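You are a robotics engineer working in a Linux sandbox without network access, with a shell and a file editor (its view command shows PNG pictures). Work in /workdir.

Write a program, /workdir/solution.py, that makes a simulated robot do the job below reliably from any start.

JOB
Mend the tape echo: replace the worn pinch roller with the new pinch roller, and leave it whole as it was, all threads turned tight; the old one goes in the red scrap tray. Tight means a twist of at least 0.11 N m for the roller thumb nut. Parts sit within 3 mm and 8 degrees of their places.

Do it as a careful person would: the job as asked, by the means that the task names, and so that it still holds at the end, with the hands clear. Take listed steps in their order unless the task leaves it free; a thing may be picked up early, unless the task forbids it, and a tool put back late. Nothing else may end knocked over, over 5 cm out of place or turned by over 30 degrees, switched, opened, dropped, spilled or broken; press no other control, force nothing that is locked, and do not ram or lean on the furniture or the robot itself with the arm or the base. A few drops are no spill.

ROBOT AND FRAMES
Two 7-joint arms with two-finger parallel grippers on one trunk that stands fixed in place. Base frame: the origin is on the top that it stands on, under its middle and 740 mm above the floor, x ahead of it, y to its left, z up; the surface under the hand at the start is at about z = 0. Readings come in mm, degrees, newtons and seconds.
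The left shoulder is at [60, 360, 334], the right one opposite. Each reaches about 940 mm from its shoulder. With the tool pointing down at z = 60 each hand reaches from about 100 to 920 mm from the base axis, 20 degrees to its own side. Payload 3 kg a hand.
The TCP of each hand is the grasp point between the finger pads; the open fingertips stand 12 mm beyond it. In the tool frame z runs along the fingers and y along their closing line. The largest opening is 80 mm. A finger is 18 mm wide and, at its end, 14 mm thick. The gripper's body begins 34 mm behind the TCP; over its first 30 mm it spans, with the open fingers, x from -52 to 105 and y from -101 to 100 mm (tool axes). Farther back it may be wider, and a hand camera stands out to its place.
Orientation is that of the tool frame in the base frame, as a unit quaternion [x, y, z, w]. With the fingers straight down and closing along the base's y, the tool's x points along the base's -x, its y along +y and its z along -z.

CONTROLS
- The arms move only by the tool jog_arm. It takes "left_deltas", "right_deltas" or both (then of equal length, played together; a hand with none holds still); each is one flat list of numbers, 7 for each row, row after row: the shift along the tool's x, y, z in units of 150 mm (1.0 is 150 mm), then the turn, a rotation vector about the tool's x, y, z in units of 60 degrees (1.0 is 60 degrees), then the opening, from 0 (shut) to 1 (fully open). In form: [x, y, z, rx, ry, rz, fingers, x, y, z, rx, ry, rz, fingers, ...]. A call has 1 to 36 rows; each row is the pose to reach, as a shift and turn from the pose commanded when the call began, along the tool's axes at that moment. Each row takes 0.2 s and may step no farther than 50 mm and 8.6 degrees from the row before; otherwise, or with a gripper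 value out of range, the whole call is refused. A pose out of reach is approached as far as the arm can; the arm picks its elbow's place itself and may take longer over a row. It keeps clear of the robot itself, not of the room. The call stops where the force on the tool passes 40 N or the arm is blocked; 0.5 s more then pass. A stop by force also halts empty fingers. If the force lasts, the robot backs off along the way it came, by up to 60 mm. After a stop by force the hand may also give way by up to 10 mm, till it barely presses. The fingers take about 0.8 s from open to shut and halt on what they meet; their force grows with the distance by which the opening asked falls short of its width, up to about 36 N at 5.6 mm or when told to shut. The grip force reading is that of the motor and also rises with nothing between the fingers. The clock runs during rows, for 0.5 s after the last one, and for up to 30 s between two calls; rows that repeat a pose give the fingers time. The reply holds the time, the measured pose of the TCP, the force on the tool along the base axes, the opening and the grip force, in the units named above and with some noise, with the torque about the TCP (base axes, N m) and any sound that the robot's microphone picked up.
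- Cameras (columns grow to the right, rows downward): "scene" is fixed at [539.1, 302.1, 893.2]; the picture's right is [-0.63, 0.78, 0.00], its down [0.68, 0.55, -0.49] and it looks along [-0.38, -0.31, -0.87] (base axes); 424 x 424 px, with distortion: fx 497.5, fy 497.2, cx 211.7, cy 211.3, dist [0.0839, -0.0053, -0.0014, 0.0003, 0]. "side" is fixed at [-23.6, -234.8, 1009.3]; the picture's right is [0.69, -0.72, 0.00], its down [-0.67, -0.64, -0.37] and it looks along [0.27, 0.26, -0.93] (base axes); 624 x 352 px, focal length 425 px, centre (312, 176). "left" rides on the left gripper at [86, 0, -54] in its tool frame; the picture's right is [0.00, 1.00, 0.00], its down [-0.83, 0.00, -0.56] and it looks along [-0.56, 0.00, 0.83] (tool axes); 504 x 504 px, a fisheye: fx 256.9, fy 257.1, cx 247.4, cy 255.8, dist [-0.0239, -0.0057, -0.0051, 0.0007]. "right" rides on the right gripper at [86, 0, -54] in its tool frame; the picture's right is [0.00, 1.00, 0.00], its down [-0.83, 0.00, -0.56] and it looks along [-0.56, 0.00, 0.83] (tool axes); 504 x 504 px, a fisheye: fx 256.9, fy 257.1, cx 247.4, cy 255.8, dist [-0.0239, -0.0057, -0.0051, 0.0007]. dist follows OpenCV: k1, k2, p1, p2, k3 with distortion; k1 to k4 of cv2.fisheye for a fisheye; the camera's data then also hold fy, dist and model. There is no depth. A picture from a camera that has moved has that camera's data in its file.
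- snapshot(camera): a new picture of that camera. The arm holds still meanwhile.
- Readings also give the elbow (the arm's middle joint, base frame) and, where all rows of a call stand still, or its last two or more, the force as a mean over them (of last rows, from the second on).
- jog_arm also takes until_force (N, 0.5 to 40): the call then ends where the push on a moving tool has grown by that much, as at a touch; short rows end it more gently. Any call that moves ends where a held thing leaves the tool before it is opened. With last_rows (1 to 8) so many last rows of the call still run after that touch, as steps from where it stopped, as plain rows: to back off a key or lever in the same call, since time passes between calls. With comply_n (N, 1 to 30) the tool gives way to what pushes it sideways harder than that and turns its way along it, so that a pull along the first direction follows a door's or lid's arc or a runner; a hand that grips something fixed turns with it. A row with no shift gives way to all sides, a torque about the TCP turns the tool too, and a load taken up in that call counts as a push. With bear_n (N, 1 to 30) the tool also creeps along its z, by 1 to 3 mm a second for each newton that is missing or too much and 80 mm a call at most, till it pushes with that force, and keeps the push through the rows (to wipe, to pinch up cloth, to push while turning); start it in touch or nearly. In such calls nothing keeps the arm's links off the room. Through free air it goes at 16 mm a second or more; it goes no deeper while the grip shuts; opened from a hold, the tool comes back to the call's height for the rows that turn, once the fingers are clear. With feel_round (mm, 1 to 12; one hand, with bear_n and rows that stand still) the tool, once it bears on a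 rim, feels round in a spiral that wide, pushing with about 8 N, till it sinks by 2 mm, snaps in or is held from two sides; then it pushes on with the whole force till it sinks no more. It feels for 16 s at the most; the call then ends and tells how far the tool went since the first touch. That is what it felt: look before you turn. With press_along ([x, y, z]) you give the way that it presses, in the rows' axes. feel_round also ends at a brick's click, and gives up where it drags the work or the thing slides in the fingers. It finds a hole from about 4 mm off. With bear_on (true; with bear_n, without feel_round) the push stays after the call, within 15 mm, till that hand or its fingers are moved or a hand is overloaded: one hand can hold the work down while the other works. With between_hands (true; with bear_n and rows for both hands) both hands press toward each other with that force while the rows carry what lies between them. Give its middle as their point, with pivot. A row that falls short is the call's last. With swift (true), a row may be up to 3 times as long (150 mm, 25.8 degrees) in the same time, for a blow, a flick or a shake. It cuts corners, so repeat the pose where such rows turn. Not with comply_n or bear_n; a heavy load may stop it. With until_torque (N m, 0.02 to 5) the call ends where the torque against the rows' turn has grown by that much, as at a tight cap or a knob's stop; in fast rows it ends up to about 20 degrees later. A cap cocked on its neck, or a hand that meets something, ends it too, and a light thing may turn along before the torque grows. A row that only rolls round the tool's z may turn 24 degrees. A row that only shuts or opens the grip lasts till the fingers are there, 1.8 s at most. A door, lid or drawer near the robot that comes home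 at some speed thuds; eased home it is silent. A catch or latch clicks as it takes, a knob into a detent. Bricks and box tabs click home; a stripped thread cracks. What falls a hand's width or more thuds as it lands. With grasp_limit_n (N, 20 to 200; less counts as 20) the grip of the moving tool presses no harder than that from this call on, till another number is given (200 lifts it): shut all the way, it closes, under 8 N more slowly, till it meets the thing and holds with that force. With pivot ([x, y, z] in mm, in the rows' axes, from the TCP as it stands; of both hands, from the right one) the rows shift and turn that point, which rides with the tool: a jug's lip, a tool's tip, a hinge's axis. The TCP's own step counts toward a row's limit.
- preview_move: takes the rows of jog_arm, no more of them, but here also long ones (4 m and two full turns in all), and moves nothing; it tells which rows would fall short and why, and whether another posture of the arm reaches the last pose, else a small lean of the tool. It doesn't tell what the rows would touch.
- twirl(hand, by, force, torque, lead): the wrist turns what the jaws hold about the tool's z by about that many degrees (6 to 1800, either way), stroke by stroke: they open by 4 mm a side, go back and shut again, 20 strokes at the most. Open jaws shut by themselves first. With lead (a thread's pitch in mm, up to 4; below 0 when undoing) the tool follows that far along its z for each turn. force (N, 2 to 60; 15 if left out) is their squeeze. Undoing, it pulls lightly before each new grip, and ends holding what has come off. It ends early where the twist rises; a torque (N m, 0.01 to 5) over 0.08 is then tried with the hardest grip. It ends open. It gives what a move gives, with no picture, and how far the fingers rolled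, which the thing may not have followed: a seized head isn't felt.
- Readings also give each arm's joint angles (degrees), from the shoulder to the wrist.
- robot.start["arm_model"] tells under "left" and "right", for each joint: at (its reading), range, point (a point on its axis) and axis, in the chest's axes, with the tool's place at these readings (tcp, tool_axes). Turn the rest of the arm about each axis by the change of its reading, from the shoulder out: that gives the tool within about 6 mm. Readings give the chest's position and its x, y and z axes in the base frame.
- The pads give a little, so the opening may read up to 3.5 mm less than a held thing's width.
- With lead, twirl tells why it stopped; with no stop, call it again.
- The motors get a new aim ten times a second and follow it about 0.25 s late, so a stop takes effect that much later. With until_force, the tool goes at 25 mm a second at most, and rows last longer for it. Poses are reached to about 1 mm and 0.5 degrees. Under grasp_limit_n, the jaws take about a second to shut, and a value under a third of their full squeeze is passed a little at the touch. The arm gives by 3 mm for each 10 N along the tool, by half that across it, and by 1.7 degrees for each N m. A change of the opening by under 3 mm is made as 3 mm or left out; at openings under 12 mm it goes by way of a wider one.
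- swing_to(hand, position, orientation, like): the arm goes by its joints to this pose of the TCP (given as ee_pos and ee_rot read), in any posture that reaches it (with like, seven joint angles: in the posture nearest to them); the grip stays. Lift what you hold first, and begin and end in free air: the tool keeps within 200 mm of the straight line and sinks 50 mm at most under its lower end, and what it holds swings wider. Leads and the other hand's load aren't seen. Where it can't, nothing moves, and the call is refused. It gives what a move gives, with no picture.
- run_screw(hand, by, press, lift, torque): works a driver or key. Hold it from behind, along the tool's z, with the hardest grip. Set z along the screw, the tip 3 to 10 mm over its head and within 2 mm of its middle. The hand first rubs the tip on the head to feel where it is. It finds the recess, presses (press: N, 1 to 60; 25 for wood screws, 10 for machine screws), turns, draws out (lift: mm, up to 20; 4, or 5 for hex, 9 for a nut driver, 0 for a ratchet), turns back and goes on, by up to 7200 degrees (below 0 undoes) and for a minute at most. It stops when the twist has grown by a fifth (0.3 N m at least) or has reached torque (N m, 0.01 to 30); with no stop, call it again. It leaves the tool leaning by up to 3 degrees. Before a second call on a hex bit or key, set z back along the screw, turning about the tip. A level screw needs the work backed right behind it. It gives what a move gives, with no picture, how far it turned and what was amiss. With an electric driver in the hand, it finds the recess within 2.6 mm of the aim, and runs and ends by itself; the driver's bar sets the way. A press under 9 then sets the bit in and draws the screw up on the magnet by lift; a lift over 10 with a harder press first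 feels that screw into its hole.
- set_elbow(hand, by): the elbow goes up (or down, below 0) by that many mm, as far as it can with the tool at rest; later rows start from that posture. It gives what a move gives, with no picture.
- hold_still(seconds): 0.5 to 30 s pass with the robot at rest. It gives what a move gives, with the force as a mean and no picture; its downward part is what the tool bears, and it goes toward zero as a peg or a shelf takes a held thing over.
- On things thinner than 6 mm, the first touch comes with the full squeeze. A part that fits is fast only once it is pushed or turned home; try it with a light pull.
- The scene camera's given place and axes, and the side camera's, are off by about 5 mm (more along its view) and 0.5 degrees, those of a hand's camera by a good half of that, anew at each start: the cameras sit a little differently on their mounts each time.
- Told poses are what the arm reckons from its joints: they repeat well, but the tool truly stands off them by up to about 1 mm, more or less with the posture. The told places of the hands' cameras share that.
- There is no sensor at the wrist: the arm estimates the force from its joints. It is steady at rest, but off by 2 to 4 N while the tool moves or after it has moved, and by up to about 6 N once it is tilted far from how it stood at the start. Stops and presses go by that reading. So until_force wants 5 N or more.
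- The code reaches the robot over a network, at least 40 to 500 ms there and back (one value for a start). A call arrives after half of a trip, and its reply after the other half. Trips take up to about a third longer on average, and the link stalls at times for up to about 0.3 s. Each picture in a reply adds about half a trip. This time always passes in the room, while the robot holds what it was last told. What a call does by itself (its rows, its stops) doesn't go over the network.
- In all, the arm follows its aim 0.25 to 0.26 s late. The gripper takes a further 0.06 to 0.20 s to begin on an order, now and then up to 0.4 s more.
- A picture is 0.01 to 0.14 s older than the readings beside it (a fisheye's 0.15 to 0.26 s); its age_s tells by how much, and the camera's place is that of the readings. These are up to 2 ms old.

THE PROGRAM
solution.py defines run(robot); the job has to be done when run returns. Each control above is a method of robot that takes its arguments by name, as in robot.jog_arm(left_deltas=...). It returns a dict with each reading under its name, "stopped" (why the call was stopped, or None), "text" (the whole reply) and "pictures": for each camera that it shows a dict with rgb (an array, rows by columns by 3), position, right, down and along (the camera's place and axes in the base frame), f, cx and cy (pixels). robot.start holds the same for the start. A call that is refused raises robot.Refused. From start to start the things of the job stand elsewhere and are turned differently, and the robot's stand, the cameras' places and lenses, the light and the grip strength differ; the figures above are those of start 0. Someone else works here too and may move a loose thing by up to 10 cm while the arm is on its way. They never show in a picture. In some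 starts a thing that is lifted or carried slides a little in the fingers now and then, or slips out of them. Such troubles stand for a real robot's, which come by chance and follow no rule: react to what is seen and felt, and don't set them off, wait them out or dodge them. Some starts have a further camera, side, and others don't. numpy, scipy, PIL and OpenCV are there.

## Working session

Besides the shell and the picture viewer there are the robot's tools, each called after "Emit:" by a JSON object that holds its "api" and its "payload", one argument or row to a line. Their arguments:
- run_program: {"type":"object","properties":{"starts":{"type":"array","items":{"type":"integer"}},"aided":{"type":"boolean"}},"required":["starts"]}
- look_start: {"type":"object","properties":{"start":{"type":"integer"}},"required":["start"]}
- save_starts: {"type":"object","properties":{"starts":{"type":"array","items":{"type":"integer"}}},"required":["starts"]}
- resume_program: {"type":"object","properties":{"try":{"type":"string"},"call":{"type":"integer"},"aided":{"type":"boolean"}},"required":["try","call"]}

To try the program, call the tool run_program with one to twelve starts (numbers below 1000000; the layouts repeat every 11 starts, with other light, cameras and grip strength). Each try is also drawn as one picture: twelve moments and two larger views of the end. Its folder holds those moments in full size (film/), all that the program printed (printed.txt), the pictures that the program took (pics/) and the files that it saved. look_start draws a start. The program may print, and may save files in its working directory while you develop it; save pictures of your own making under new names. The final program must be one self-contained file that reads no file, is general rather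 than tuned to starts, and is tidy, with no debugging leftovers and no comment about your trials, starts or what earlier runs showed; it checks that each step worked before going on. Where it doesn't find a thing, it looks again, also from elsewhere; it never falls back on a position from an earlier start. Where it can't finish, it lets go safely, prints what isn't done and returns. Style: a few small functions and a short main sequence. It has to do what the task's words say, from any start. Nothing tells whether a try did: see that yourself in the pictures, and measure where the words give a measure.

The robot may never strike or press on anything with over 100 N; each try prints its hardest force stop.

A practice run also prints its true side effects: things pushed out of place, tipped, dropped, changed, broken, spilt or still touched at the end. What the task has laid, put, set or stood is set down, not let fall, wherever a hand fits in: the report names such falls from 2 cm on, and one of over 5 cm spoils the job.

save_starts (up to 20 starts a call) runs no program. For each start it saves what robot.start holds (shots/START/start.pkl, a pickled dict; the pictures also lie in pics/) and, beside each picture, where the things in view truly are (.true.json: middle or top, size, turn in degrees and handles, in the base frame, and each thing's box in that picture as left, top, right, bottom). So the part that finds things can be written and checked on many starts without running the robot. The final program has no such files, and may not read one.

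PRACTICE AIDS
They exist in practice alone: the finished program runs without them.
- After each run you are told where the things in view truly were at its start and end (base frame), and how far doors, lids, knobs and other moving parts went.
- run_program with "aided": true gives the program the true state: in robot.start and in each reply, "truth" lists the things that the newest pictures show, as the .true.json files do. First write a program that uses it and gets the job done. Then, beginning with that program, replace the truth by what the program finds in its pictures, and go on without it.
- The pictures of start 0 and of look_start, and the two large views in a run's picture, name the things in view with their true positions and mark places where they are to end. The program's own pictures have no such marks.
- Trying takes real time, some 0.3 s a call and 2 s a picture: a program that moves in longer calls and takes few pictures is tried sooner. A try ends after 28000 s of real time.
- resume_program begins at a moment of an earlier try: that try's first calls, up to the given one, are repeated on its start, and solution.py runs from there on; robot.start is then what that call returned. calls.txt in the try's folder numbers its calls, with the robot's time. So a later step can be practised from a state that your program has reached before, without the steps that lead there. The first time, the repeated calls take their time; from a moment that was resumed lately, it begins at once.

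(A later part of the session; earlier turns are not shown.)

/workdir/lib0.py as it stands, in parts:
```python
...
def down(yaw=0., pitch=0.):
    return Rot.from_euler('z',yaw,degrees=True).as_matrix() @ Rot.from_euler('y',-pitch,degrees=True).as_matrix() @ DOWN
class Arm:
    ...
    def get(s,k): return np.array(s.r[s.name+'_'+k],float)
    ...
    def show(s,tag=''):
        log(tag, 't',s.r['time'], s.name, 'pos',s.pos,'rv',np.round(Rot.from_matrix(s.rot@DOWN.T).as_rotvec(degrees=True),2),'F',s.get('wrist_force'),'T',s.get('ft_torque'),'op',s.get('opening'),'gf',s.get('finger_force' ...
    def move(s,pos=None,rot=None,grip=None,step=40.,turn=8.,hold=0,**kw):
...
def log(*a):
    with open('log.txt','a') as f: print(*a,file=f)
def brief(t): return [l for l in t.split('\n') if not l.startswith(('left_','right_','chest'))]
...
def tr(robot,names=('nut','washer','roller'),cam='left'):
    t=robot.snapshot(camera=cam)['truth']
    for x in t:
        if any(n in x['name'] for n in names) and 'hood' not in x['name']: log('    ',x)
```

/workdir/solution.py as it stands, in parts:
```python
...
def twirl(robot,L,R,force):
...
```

View /workdir/tmp/a.png

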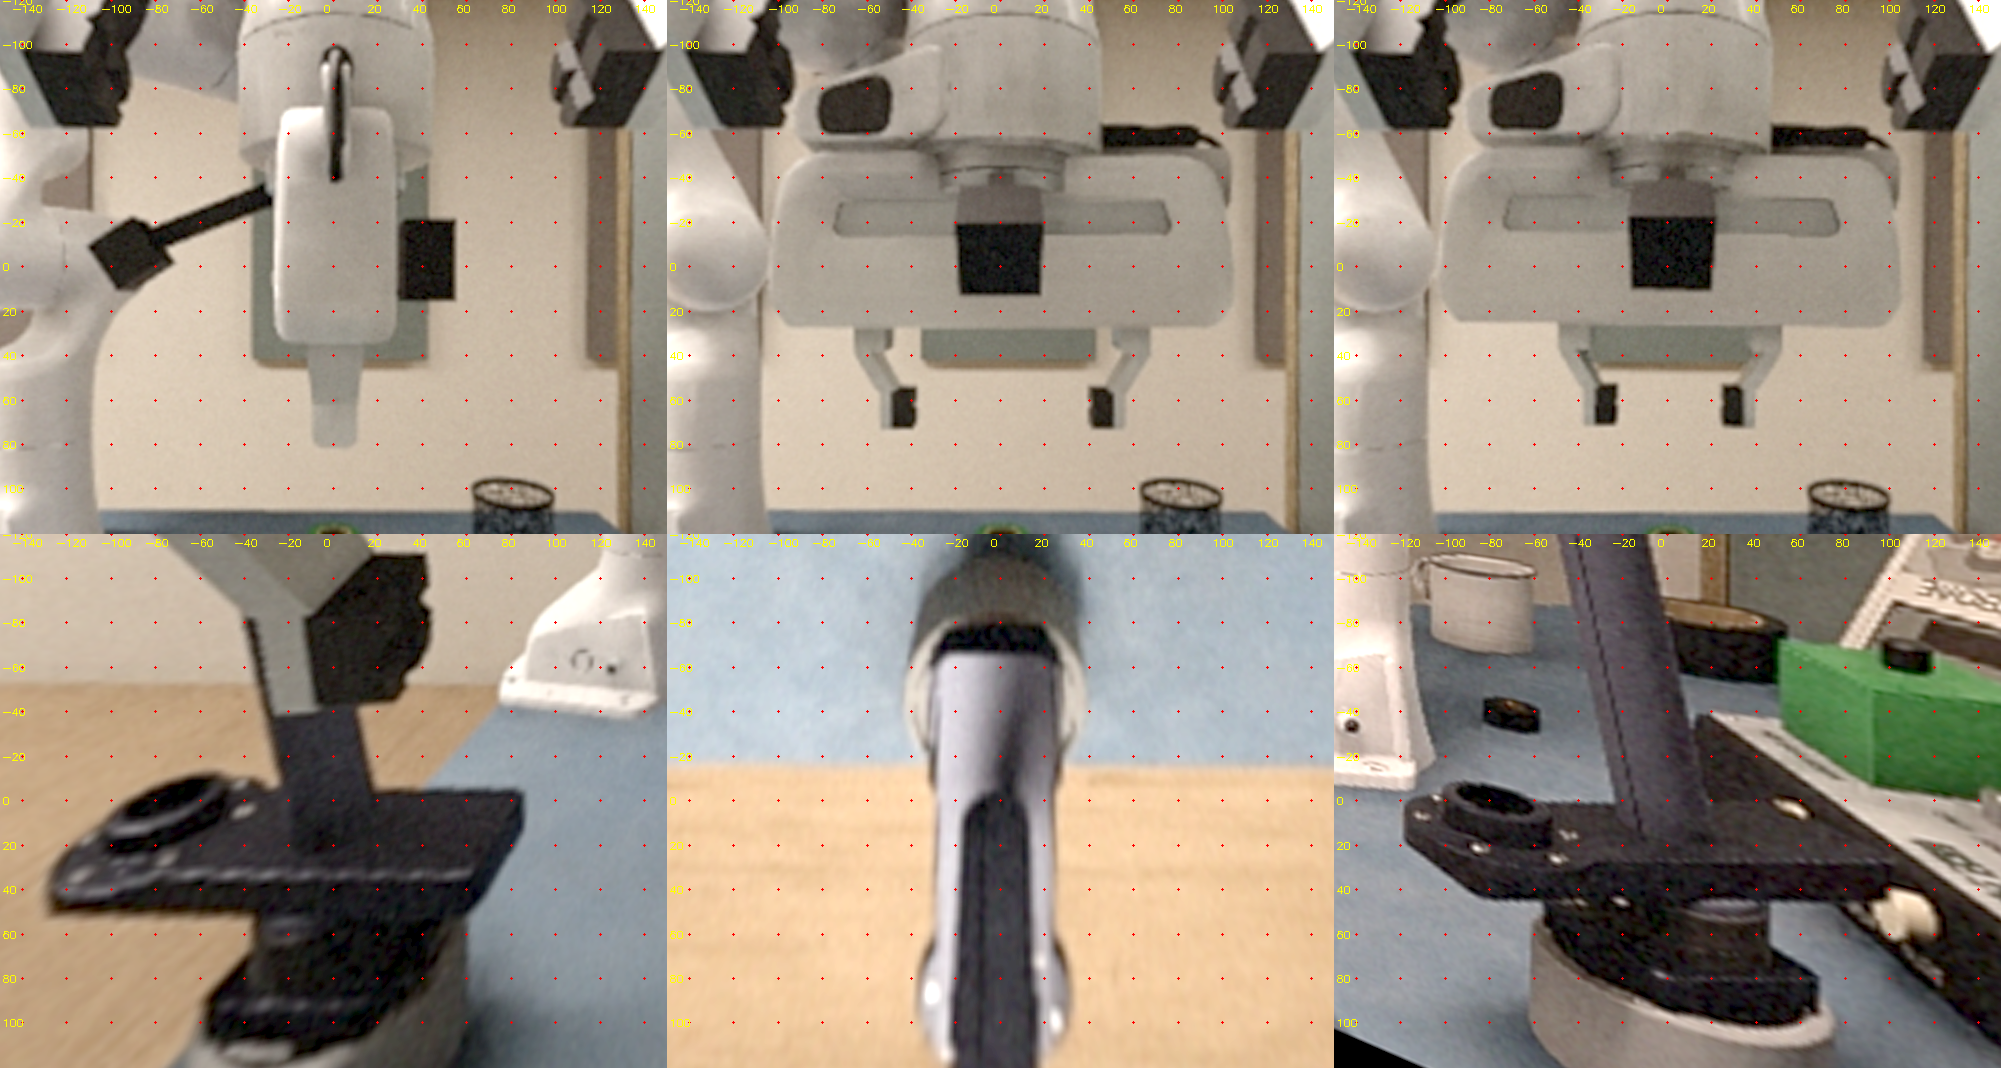

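View /workdir/tmp/b.png

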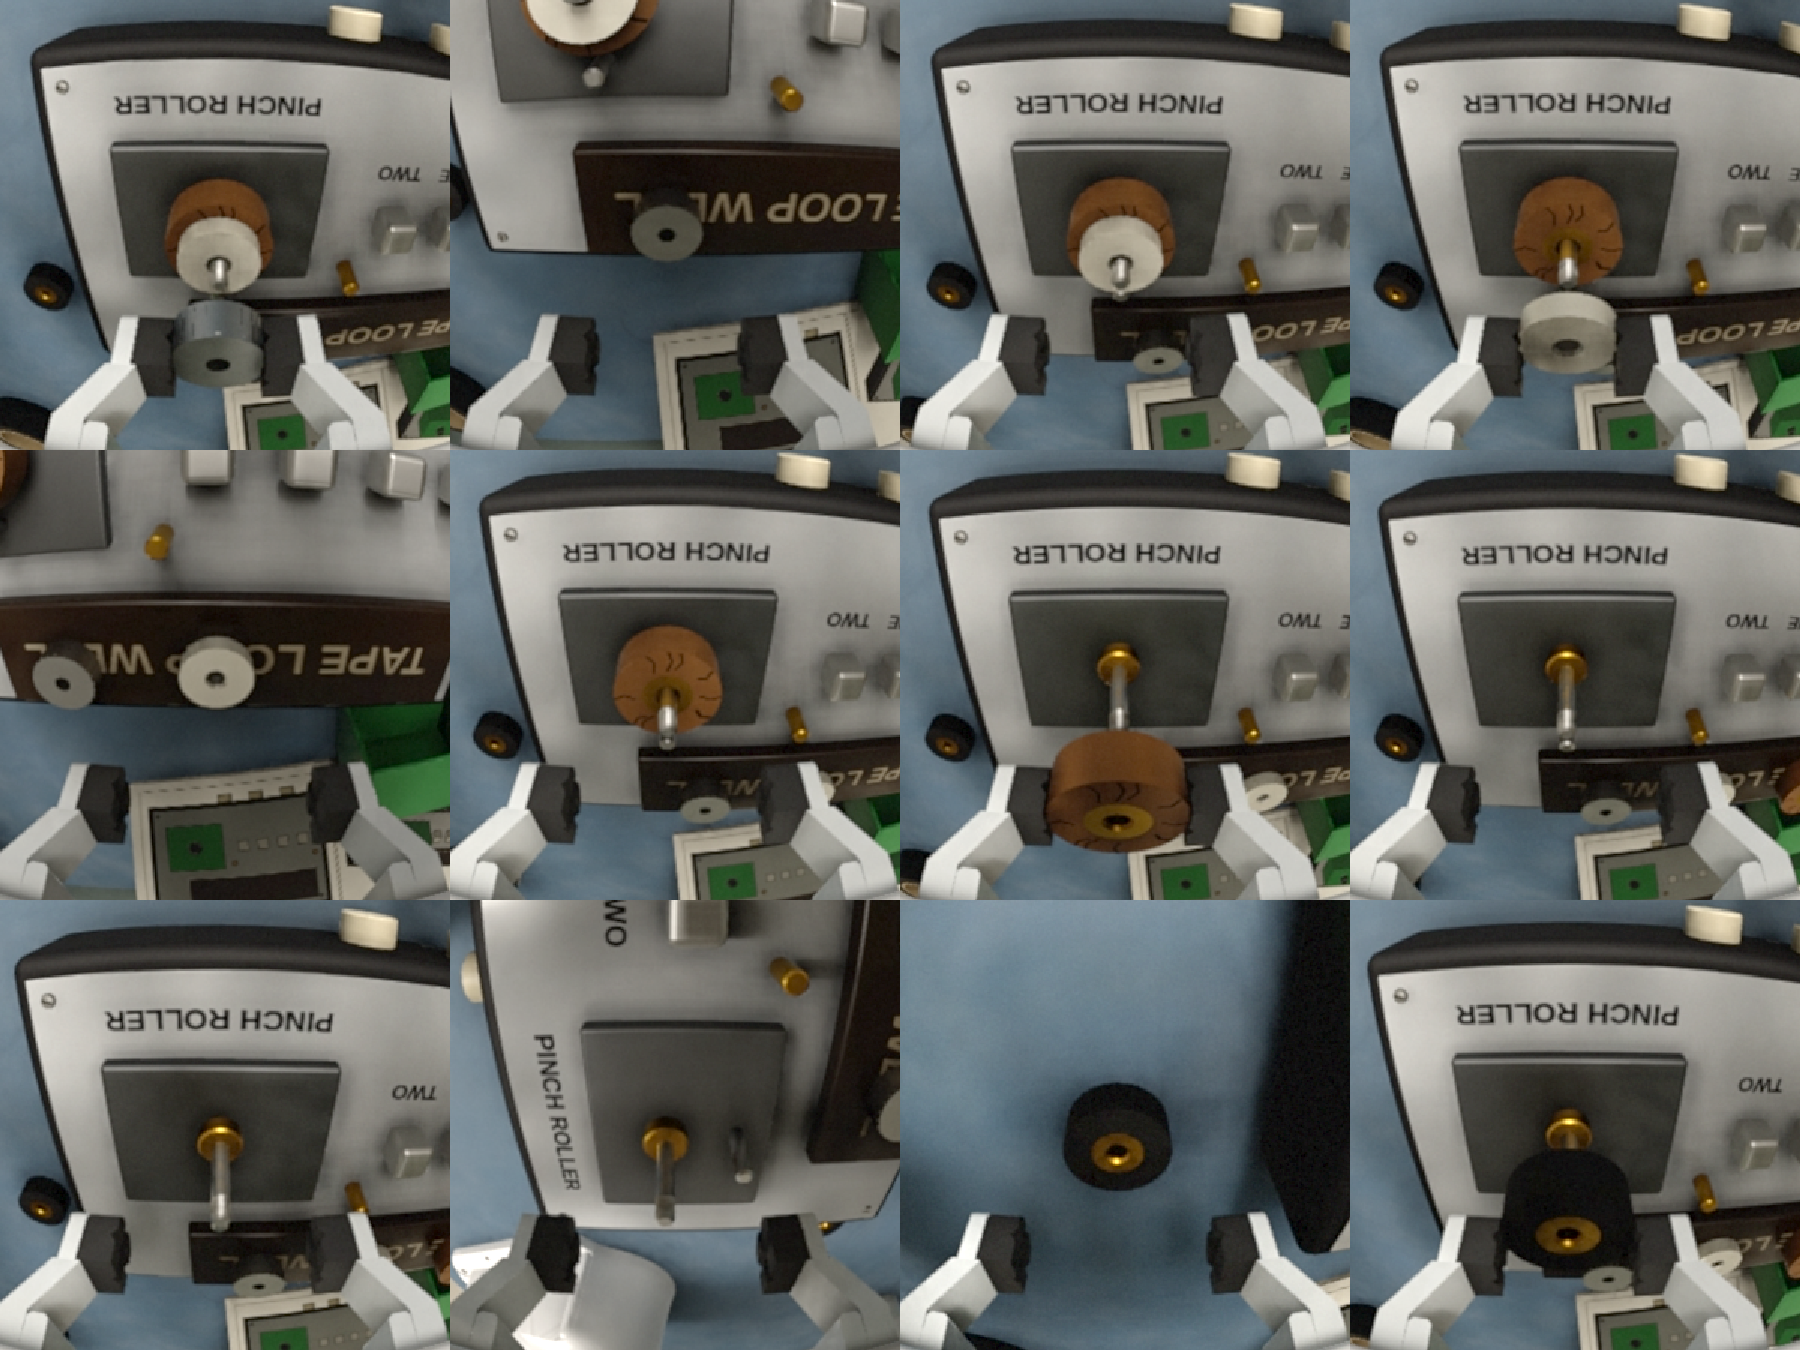

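```bash
cd /workdir; tail -3 runs/005_start0/calls.txt; cat lib0.py > solution.py; cat >> solution.py <<'EOF'
def M(u,v,z):
    a=np.radians(-12); return np.array([175+u*np.cos(a)-v*np.sin(a),-135+u*np.sin(a)+v*np.cos(a),z])
def run(robot):
    L=Arm(robot,'left'); R=Arm(robot,'right')
    Q=down(-12); L.grip=0
    def exact(p):
        L.move(p,Q)
        for i in range(4):
            if np.linalg.norm((L.pos-p)[:2])<0.25: break
            L.move(L.pos+0.6*(p-L.pos),Q)
    def trial(name,offs,ztop,zend):
        for d in offs:
            L.move(L.pos*[1,1,0]+[0,0,ztop],step=6); exact(M(d[0],d[1],ztop)); p=L.pos
            L.move(p*[1,1,0]+[0,0,zend],Q,until_force=5,step=2)
            log('TRIAL',name,d,'from',p-M(0,0,0),'to',L.pos-M(0,0,0),L.get('wrist_force'),bool(L.r['stopped']))
    trial('roller',[(0.5,0),(1,0),(1.5,0),(2,0),(-1,0),(-2,0),(0,1),(0,1.5),(0,2),(0,-1.5),(3,0)],140,120)
    tr(robot,('new',))
    L.r=robot.jog_arm(left_deltas=[0,0,0,0,0,0,0]*5,bear_n=8,feel_round=5); L.show('feel'); log(brief(L.r['text'])); tr(robot,('new',))
    L.move(L.pos*[1,1,0]+[0,0,95],Q,until_force=6,step=2); tr(robot,('new',))
    L.move(grip=0.6); L.move(M(0,0,140),Q); L.move(M(87,80,140),Q); exact(np.array([277.4,-75.5,100])); L.move([277.4,-75.5,86],Q,step=4); L.move(grip=0); L.move(M(87,80,135),Q); L.move(M(0,0,135),Q)
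    trial('washer',[(0,0),(1,0),(1.5,0),(2,0),(-1.5,0),(0,1.5),(0,-2),(0,0)],128,112)
    L.move(L.pos*[1,1,0]+[0,0,100],Q,until_force=5,step=2); tr(robot,('washer',))
    L.move(grip=0.5); L.move(M(0,0,140),Q); L.move(M(87,20,140),Q); exact(np.array([263.9,-133.9,100])); L.move([263.9,-133.9,86],Q,step=4); L.move(grip=0); L.move(M(87,20,135),Q); L.move(M(0,0,135),Q)
    trial('nut',[(0,0),(0.5,0),(1,0),(1.5,0),(2,0),(-1.5,0),(0,1.5),(0,-2),(0,0)],128,112)
    tr(robot,('nut',))
    for i in range(6):
        L.r=robot.twirl(hand='left',by=360 if i==0 else 1800,lead=1.0,force=20,torque=0.16); L.show('twirl'); log(brief(L.r['text'])); tr(robot,('nut',))
        if L.r['stopped']: break
    L.move(L.pos+[0,0,30],grip=0.6)
EOF
```

```text
98 296.8 s snapshot
99 300.7 s jog_arm
100 300.8 s snapshot
```

Emit:
{"api": "resume_program", "payload": {
  "try": "005_start0",
  "call": 100,
  "aided": true
}}

```text
start 0: the program ran to its end; ended at 642 s after 201 calls; force stops 1, the hardest at 116 N; side effects: none; picture: runs/008_start0/film.png
truly, at the start (base frame, mm): tape echo middle [210.0, -76.0, 55.0], turned -102.0 degrees; new pinch roller middle [260.0, -285.0, 8.0], turned 143.0 degrees; green roller hood middle [181.0, -136.0, 101.0], turned -102.0 degrees; red scrap tray inside top [310.0, 207.0, 4.0], turned -76.0 degrees; tape echo leaflet middle [529.0, 24.0, 133.0], turned -91.0 degrees; enamel mug middle [350.0, -550.0, 40.0], turned -102.0 degrees; duct tape middle [520.0, -480.0, 24.0], turned -105.0 degrees
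truly, at the end (base frame, mm): tape echo middle [210.0, -76.0, 55.0], turned -102.0 degrees; new pinch roller middle [175.0, -135.0, 84.0], turned 139.0 degrees; white roller washer middle [174.0, -135.0, 96.0], turned -102.0 degrees; roller thumb nut middle [175.0, -135.0, 107.0], turned 82.0 degrees; green roller hood middle [403.0, 32.0, 38.0], turned -93.0 degrees; worn pinch roller middle [290.0, -11.0, 80.0], turned -102.0 degrees; red scrap tray inside top [310.0, 207.0, 4.0], turned -76.0 degrees; enamel mug middle [350.0, -550.0, 40.0], turned -102.0 degrees; tape echo leaflet middle [530.0, 24.0, 133.0], turned -91.0 degrees; red scrap tray middle [310.0, 207.0, 18.0], turned -76.0 degrees; duct tape middle [520.0, -480.0, 24.0], turned -105.0 degrees
```

```bash
cd /workdir; d=$(ls -d runs/* | tail -1); echo $d; grep -v "^move" $d/log.txt | sed 's/ q \[.*//' 
```

```text
runs/008_start0
TRIAL roller (0.5, 0) from [  0.7   0.8 140.5] to [  0.    0.6 119.4] [-0.1  0.1  0.5] False
TRIAL roller (1, 0) from [  0.8  -0.6 139.9] to [  0.9  -0.6 133.9] [-0.2  1.3  0.2] True
TRIAL roller (1.5, 0) from [  1.4  -0.2 139.5] to [  1.5  -0.3 134.5] [-0.4 -0.6  0.6] True
TRIAL roller (2, 0) from [  2.1   0.  140.1] to [  1.7  -0.7 134.6] [-0.9  1.3  0.6] True
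TRIAL roller (-1, 0) from [ -1.    0.3 140.7] to [ -0.5   0.1 133.8] [ 0.6 -0.6 -1.2] True
TRIAL roller (-2, 0) from [ -1.9   0.3 139.9] to [ -1.1   0.1 134.8] [0.2 0.1 0.4] True
TRIAL roller (0, 1) from [  0.1   0.8 139.9] to [  0.2   0.4 120. ] [-0.3  0.   0.3] False
TRIAL roller (0, 1.5) from [ -0.5   1.8 139.4] to [ -0.2   0.6 133.6] [ 0.5  0.  -0.4] True
TRIAL roller (0, 2) from [  0.1   2.2 140. ] to [  0.2   1.9 134.8] [ 0.5 -1.3  0.3] True
TRIAL roller (0, -1.5) from [  0.   -1.9 139.4] to [  0.1  -1.8 134.7] [-0.4  0.1  0.9] True
TRIAL roller (3, 0) from [  2.8  -0.5 140.3] to [  3.   -0.4 135.5] [-0.6 -0.9  1.3] True
     {'name': 'new pinch roller', 'centre': [178.0, -135.0, 118.0], 'size': [37.0, 37.0, 16.0], 'yaw': 139.0, 'tilt': 1, 'foot_top_z': [109.0, 126.0]}
feel t 371.1 left pos [ 175.3 -134.8  102. ] rv [  0.    -0.11 -12.17] F [0.  0.  1.3] T [0.14 0.06 0.08] op 35.9 gf 36.1 stop stopped in row 5 (left hand): it sank and bears again, or is held from two sides; the commanded pose is now the measured one
['time: 371.1', "left joints allow a turn about the tool's z of: [320.0, -50.0]", 'the left tool went since the first touch: [-2.7, 0.7, -33.7]', 'stops so far: 2, the hardest at 116 N', 'stopped in row 5 (left hand): it sank and bears again, or is held from two sides; the commanded pose is now the measured one']
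     {'name': 'new pinch roller', 'centre': [175.0, -135.0, 84.0], 'size': [37.0, 37.0, 16.0], 'yaw': 139.0, 'tilt': 1, 'foot_top_z': [76.0, 92.0]}
     {'name': 'new pinch roller', 'centre': [175.0, -135.0, 84.0], 'size': [37.0, 37.0, 16.0], 'yaw': 139.0, 'tilt': 1, 'foot_top_z': [76.0, 92.0]}
TRIAL washer (0, 0) from [  0.   -0.1 128.2] to [  0.   -0.5 122.2] [ 0.3 -0.2  0.9] True
TRIAL washer (1, 0) from [  1.7  -0.7 128.4] to [  1.4  -0.8 122.4] [0.2 0.2 0.4] True
TRIAL washer (1.5, 0) from [  1.5  -0.1 128.2] to [  1.2  -0.7 113.9] [-0.4  0.7  1. ] True
TRIAL washer (2, 0) from [  2.   -0.9 127.9] to [  1.7  -0.9 122.3] [ 0.1 -0.2 -0.4] True
TRIAL washer (-1.5, 0) from [ -1.5   0.3 128.2] to [ -1.1  -0.1 123.6] [ 1.5 -1.1  2.1] True
TRIAL washer (0, 1.5) from [  0.8   0.5 128.2] to [  0.6   0.4 122.4] [0.  0.8 0. ] True
TRIAL washer (0, -2) from [ -0.3  -1.9 128.1] to [ -0.5  -2.1 123.7] [0.6 0.2 1.2] True
TRIAL washer (0, 0) from [ -0.1  -0.4 128.1] to [  0.5   0.1 112.5] [ 0.6 -0.4  1.1] False
     {'name': 'white roller washer', 'centre': [174.0, -135.0, 96.0], 'size': [26.0, 26.0, 8.0], 'yaw': -102.0, 'tilt': 0, 'foot_top_z': [92.0, 100.0]}
TRIAL nut (0, 0) from [  1.    0.1 128.5] to [  0.8  -0.1 120.4] [-1.1 -0.1  0.9] True
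TRIAL nut (0.5, 0) from [  0.4   0.  127.8] to [  0.7   0.1 121. ] [0.  0.3 1.1] True
TRIAL nut (1, 0) from [  1.    0.  127.7] to [  0.9  -0.1 121.1] [-0.1  0.3  0.9] True
TRIAL nut (1.5, 0) from [  1.4  -0.8 127.4] to [  1.8  -0.3 121.3] [-0.4  0.   0.3] True
TRIAL nut (2, 0) from [  1.9  -0.5 127.2] to [  2.1  -0.6 121. ] [-0.1 -0.1  1.2] True
TRIAL nut (-1.5, 0) from [ -1.4   0.4 128.4] to [ -1.    0.4 124. ] [-0.3  0.7  0.5] True
TRIAL nut (0, 1.5) from [  0.3   1.4 128.9] to [ -0.1   0.7 123.7] [-1.  -0.5  0.2] True
TRIAL nut (0, -2) from [ -0.5  -1.6 128. ] to [ -0.7  -2.1 124. ] [-1.3 -0.5  0.5] True
TRIAL nut (0, 0) from [  0.2  -0.1 127.8] to [  0.7  -0.3 121. ] [-1.   0.8  1.5] True
     {'name': 'roller thumb nut', 'centre': [175.0, -135.0, 113.0], 'size': [24.0, 24.0, 12.0], 'yaw': 78.0, 'tilt': 0, 'foot_top_z': [107.0, 119.0]}
twirl t 509.7 left pos [ 174.3 -135.   120.2] rv [ -0.34   0.   167.94] F [-1.3  0.5  0.6] T [ 0.06 -0.32 -0.14] op 37.7 gf 0.1 stop None
['time: 509.7', 'stops so far: 2, the hardest at 116 N', 'fingers rolled: 360.0', 'strokes: 3']
     {'name': 'roller thumb nut', 'centre': [175.0, -135.0, 112.0], 'size': [24.0, 24.0, 12.0], 'yaw': 78.0, 'tilt': 0, 'foot_top_z': [106.0, 118.0]}
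twirl t 573.1 left pos [ 174.7 -135.2  117.7] rv [-0.83  0.12 48.05] F [-0.7  1.1  0.5] T [-0.08 -0.2   0.11] op 37.7 gf 0.2 stop None
['time: 573.1', 'stops so far: 2, the hardest at 116 N', 'fingers rolled: 1020.0', 'strokes: 7']
     {'name': 'roller thumb nut', 'centre': [175.0, -135.0, 109.0], 'size': [24.0, 24.0, 12.0], 'yaw': 138.0, 'tilt': 0, 'foot_top_z': [103.0, 115.0]}
twirl t 640.7 left pos [ 174.6 -135.   115.2] rv [   0.3    -1.2  -142.55] F [-0.3  1.3 -0.5] T [ 0.01 -0.03 -0.15] op 37.7 gf 0.1 stop the twist at the wrist rose to the torque asked for
['time: 640.7', 'stops so far: 2, the hardest at 116 N', 'fingers rolled: 763.0', 'strokes: 7', 'stopped: the twist at the wrist rose to the torque asked for']
     {'name': 'roller thumb nut', 'centre': [175.0, -135.0, 107.0], 'size': [24.0, 24.0, 12.0], 'yaw': 82.0, 'tilt': 0, 'foot_top_z': [101.0, 113.0]}
```

```bash
cd /workdir; tail -5 runs/008_start0/calls.txt; cat lib0.py > solution.py; cat >> solution.py <<'EOF'
def run(robot):
    L=Arm(robot,'left'); R=Arm(robot,'right')
    for T in (0.12,0.16,0.16,0.2,0.25,0.3,0.4,0.5,0.7,1.0):
        L.r=robot.twirl(hand='left',by=90,lead=1.0,force=20,torque=T); L.show('twirl'); log(T,brief(L.r['text'])); tr(robot,('nut',))
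    L.move(L.pos+[0,0,30],grip=0.6)
EOF
```

```text
297 573.1 s twirl
298 573.2 s snapshot
299 640.7 s twirl
300 640.7 s snapshot
301 642.0 s jog_arm
```

Emit:
{"api": "resume_program", "payload": {
  "try": "008_start0",
  "call": 300,
  "aided": true
}}

```text
start 0: the program ran to its end; ended at 791 s after 21 calls; force stops 0; side effects: none; picture: runs/009_start0/film.png
truly, at the start (base frame, mm): tape echo middle [210.0, -76.0, 55.0], turned -102.0 degrees; new pinch roller middle [260.0, -285.0, 8.0], turned 143.0 degrees; green roller hood middle [181.0, -136.0, 101.0], turned -102.0 degrees; red scrap tray inside top [310.0, 207.0, 4.0], turned -76.0 degrees; tape echo leaflet middle [529.0, 24.0, 133.0], turned -91.0 degrees; enamel mug middle [350.0, -550.0, 40.0], turned -102.0 degrees; duct tape middle [520.0, -480.0, 24.0], turned -105.0 degrees
truly, at the end (base frame, mm): tape echo middle [210.0, -76.0, 55.0], turned -102.0 degrees; new pinch roller middle [175.0, -135.0, 84.0], turned 139.0 degrees; white roller washer middle [174.0, -135.0, 96.0], turned -102.0 degrees; roller thumb nut middle [175.0, -135.0, 107.0], turned 78.0 degrees; green roller hood middle [403.0, 32.0, 38.0], turned -93.0 degrees; worn pinch roller middle [290.0, -11.0, 80.0], turned -102.0 degrees; red scrap tray inside top [310.0, 207.0, 4.0], turned -76.0 degrees; enamel mug middle [350.0, -550.0, 40.0], turned -102.0 degrees; tape echo leaflet middle [530.0, 24.0, 133.0], turned -91.0 degrees; red scrap tray middle [310.0, 207.0, 18.0], turned -76.0 degrees; duct tape middle [520.0, -480.0, 24.0], turned -105.0 degrees
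```

```bash
cd /workdir; d=$(ls -d runs/* | tail -1); echo $d; grep -v "^move" $d/log.txt | sed 's/ q \[.*//' 
```

```text
runs/009_start0
twirl t 652.8 left pos [ 174.8 -135.1  115. ] rv [   0.15   -0.76 -143.89] F [-1.1 -0.3 -0.1] T [ 0.19 -0.14  0.05] op 37.7 gf 0.1 stop the twist at the wrist rose to the torque asked for
0.12 ['time: 652.8', 'stops so far: 2, the hardest at 116 N', 'fingers rolled: 1.0', 'strokes: 2', 'stopped: the twist at the wrist rose to the torque asked for']
     {'name': 'roller thumb nut', 'centre': [175.0, -135.0, 107.0], 'size': [24.0, 24.0, 12.0], 'yaw': 80.0, 'tilt': 0, 'foot_top_z': [101.0, 113.0]}
twirl t 665.0 left pos [ 174.9 -135.   114.7] rv [  -0.15   -0.46 -147.37] F [ 0.2  1.4 -0.6] T [ 0.09 -0.03  0.  ] op 37.7 gf 0.0 stop the twist at the wrist rose to the torque asked for
0.16 ['time: 665.0', 'stops so far: 2, the hardest at 116 N', 'fingers rolled: 2.0', 'strokes: 2', 'stopped: the twist at the wrist rose to the torque asked for']
     {'name': 'roller thumb nut', 'centre': [175.0, -135.0, 107.0], 'size': [24.0, 24.0, 12.0], 'yaw': 78.0, 'tilt': 0, 'foot_top_z': [101.0, 113.0]}
twirl t 676.7 left pos [ 175.4 -134.5  114.6] rv [  -0.31   -0.15 -147.84] F [-1.5  0.5  0.2] T [ 0.   -0.35 -0.05] op 37.7 gf 0.2 stop the twist at the wrist rose to the torque asked for
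0.16 ['time: 676.7', 'stops so far: 2, the hardest at 116 N', 'fingers rolled: 0.0', 'strokes: 2', 'stopped: the twist at the wrist rose to the torque asked for']
     {'name': 'roller thumb nut', 'centre': [175.0, -135.0, 107.0], 'size': [24.0, 24.0, 12.0], 'yaw': 78.0, 'tilt': 0, 'foot_top_z': [101.0, 113.0]}
twirl t 688.6 left pos [ 175.5 -134.5  114.4] rv [  -0.31   -0.   -148.53] F [-1.   1.3  0.4] T [ 0.09 -0.08  0.  ] op 37.7 gf 0.1 stop the twist at the wrist rose to the torque asked for
0.2 ['time: 688.6', 'stops so far: 2, the hardest at 116 N', 'fingers rolled: 1.0', 'strokes: 2', 'stopped: the twist at the wrist rose to the torque asked for']
     {'name': 'roller thumb nut', 'centre': [175.0, -135.0, 107.0], 'size': [24.0, 24.0, 12.0], 'yaw': 78.0, 'tilt': 0, 'foot_top_z': [101.0, 113.0]}
twirl t 698.1 left pos [ 174.6 -134.9  114.9] rv [  0.14   0.   121.33] F [-0.8  0.5  0.2] T [ 0.08 -0.12 -0.04] op 37.7 gf 0.1 stop None
0.25 ['time: 698.1', 'stops so far: 2, the hardest at 116 N', 'fingers rolled: 90.0', 'strokes: 2']
     {'name': 'roller thumb nut', 'centre': [175.0, -135.0, 107.0], 'size': [24.0, 24.0, 12.0], 'yaw': 78.0, 'tilt': 0, 'foot_top_z': [101.0, 113.0]}
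twirl t 713.7 left pos [ 174.8 -135.2  115.5] rv [-0.26  0.26 91.62] F [-1.   1.1 -1.3] T [ 0.13 -0.23 -0.07] op 36.9 gf 0.1 stop None
0.3 ['time: 713.7', 'stops so far: 2, the hardest at 116 N', 'fingers rolled: 90.0', 'strokes: 2']
     {'name': 'roller thumb nut', 'centre': [175.0, -135.0, 107.0], 'size': [24.0, 24.0, 12.0], 'yaw': 78.0, 'tilt': 0, 'foot_top_z': [101.0, 113.0]}
twirl t 729.3 left pos [ 175.  -134.6  115.8] rv [-0.36  0.48 61.85] F [ 0.1 -0.1  0.1] T [ 0.04 -0.1   0.03] op 39.0 gf 0.1 stop None
0.4 ['time: 729.3', 'stops so far: 2, the hardest at 116 N', 'fingers rolled: 90.0', 'strokes: 2']
     {'name': 'roller thumb nut', 'centre': [175.0, -135.0, 107.0], 'size': [24.0, 24.0, 12.0], 'yaw': 78.0, 'tilt': 0, 'foot_top_z': [101.0, 113.0]}
twirl t 752.0 left pos [ 174.7 -134.7  115.9] rv [-0.51  0.51 92.11] F [-0.6 -0.3  0.3] T [ 0.26 -0.09  0.11] op 40.0 gf 0.2 stop None
0.5 ['time: 752.0', 'stops so far: 2, the hardest at 116 N', 'fingers rolled: 90.0', 'strokes: 2']
     {'name': 'roller thumb nut', 'centre': [175.0, -135.0, 107.0], 'size': [24.0, 24.0, 12.0], 'yaw': 78.0, 'tilt': 0, 'foot_top_z': [101.0, 113.0]}
twirl t 766.5 left pos [ 175.  -134.5  116.3] rv [-0.36  0.36 62.16] F [-1.   0.4 -0.5] T [ 0.1  -0.21  0.17] op 39.3 gf 0.0 stop None
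0.7 ['time: 766.5', 'stops so far: 2, the hardest at 116 N', 'fingers rolled: 90.0', 'strokes: 2']
     {'name': 'roller thumb nut', 'centre': [175.0, -135.0, 107.0], 'size': [24.0, 24.0, 12.0], 'yaw': 78.0, 'tilt': 0, 'foot_top_z': [101.0, 113.0]}
twirl t 789.2 left pos [ 174.7 -134.6  117. ] rv [-0.26  0.64 92.27] F [-0.5 -0.3  0. ] T [ 0.2  -0.09  0.14] op 39.0 gf 0.0 stop None
1.0 ['time: 789.2', 'stops so far: 2, the hardest at 116 N', 'fingers rolled: 90.0', 'strokes: 2']
     {'name': 'roller thumb nut', 'centre': [175.0, -135.0, 107.0], 'size': [24.0, 24.0, 12.0], 'yaw': 78.0, 'tilt': 0, 'foot_top_z': [101.0, 113.0]}
```

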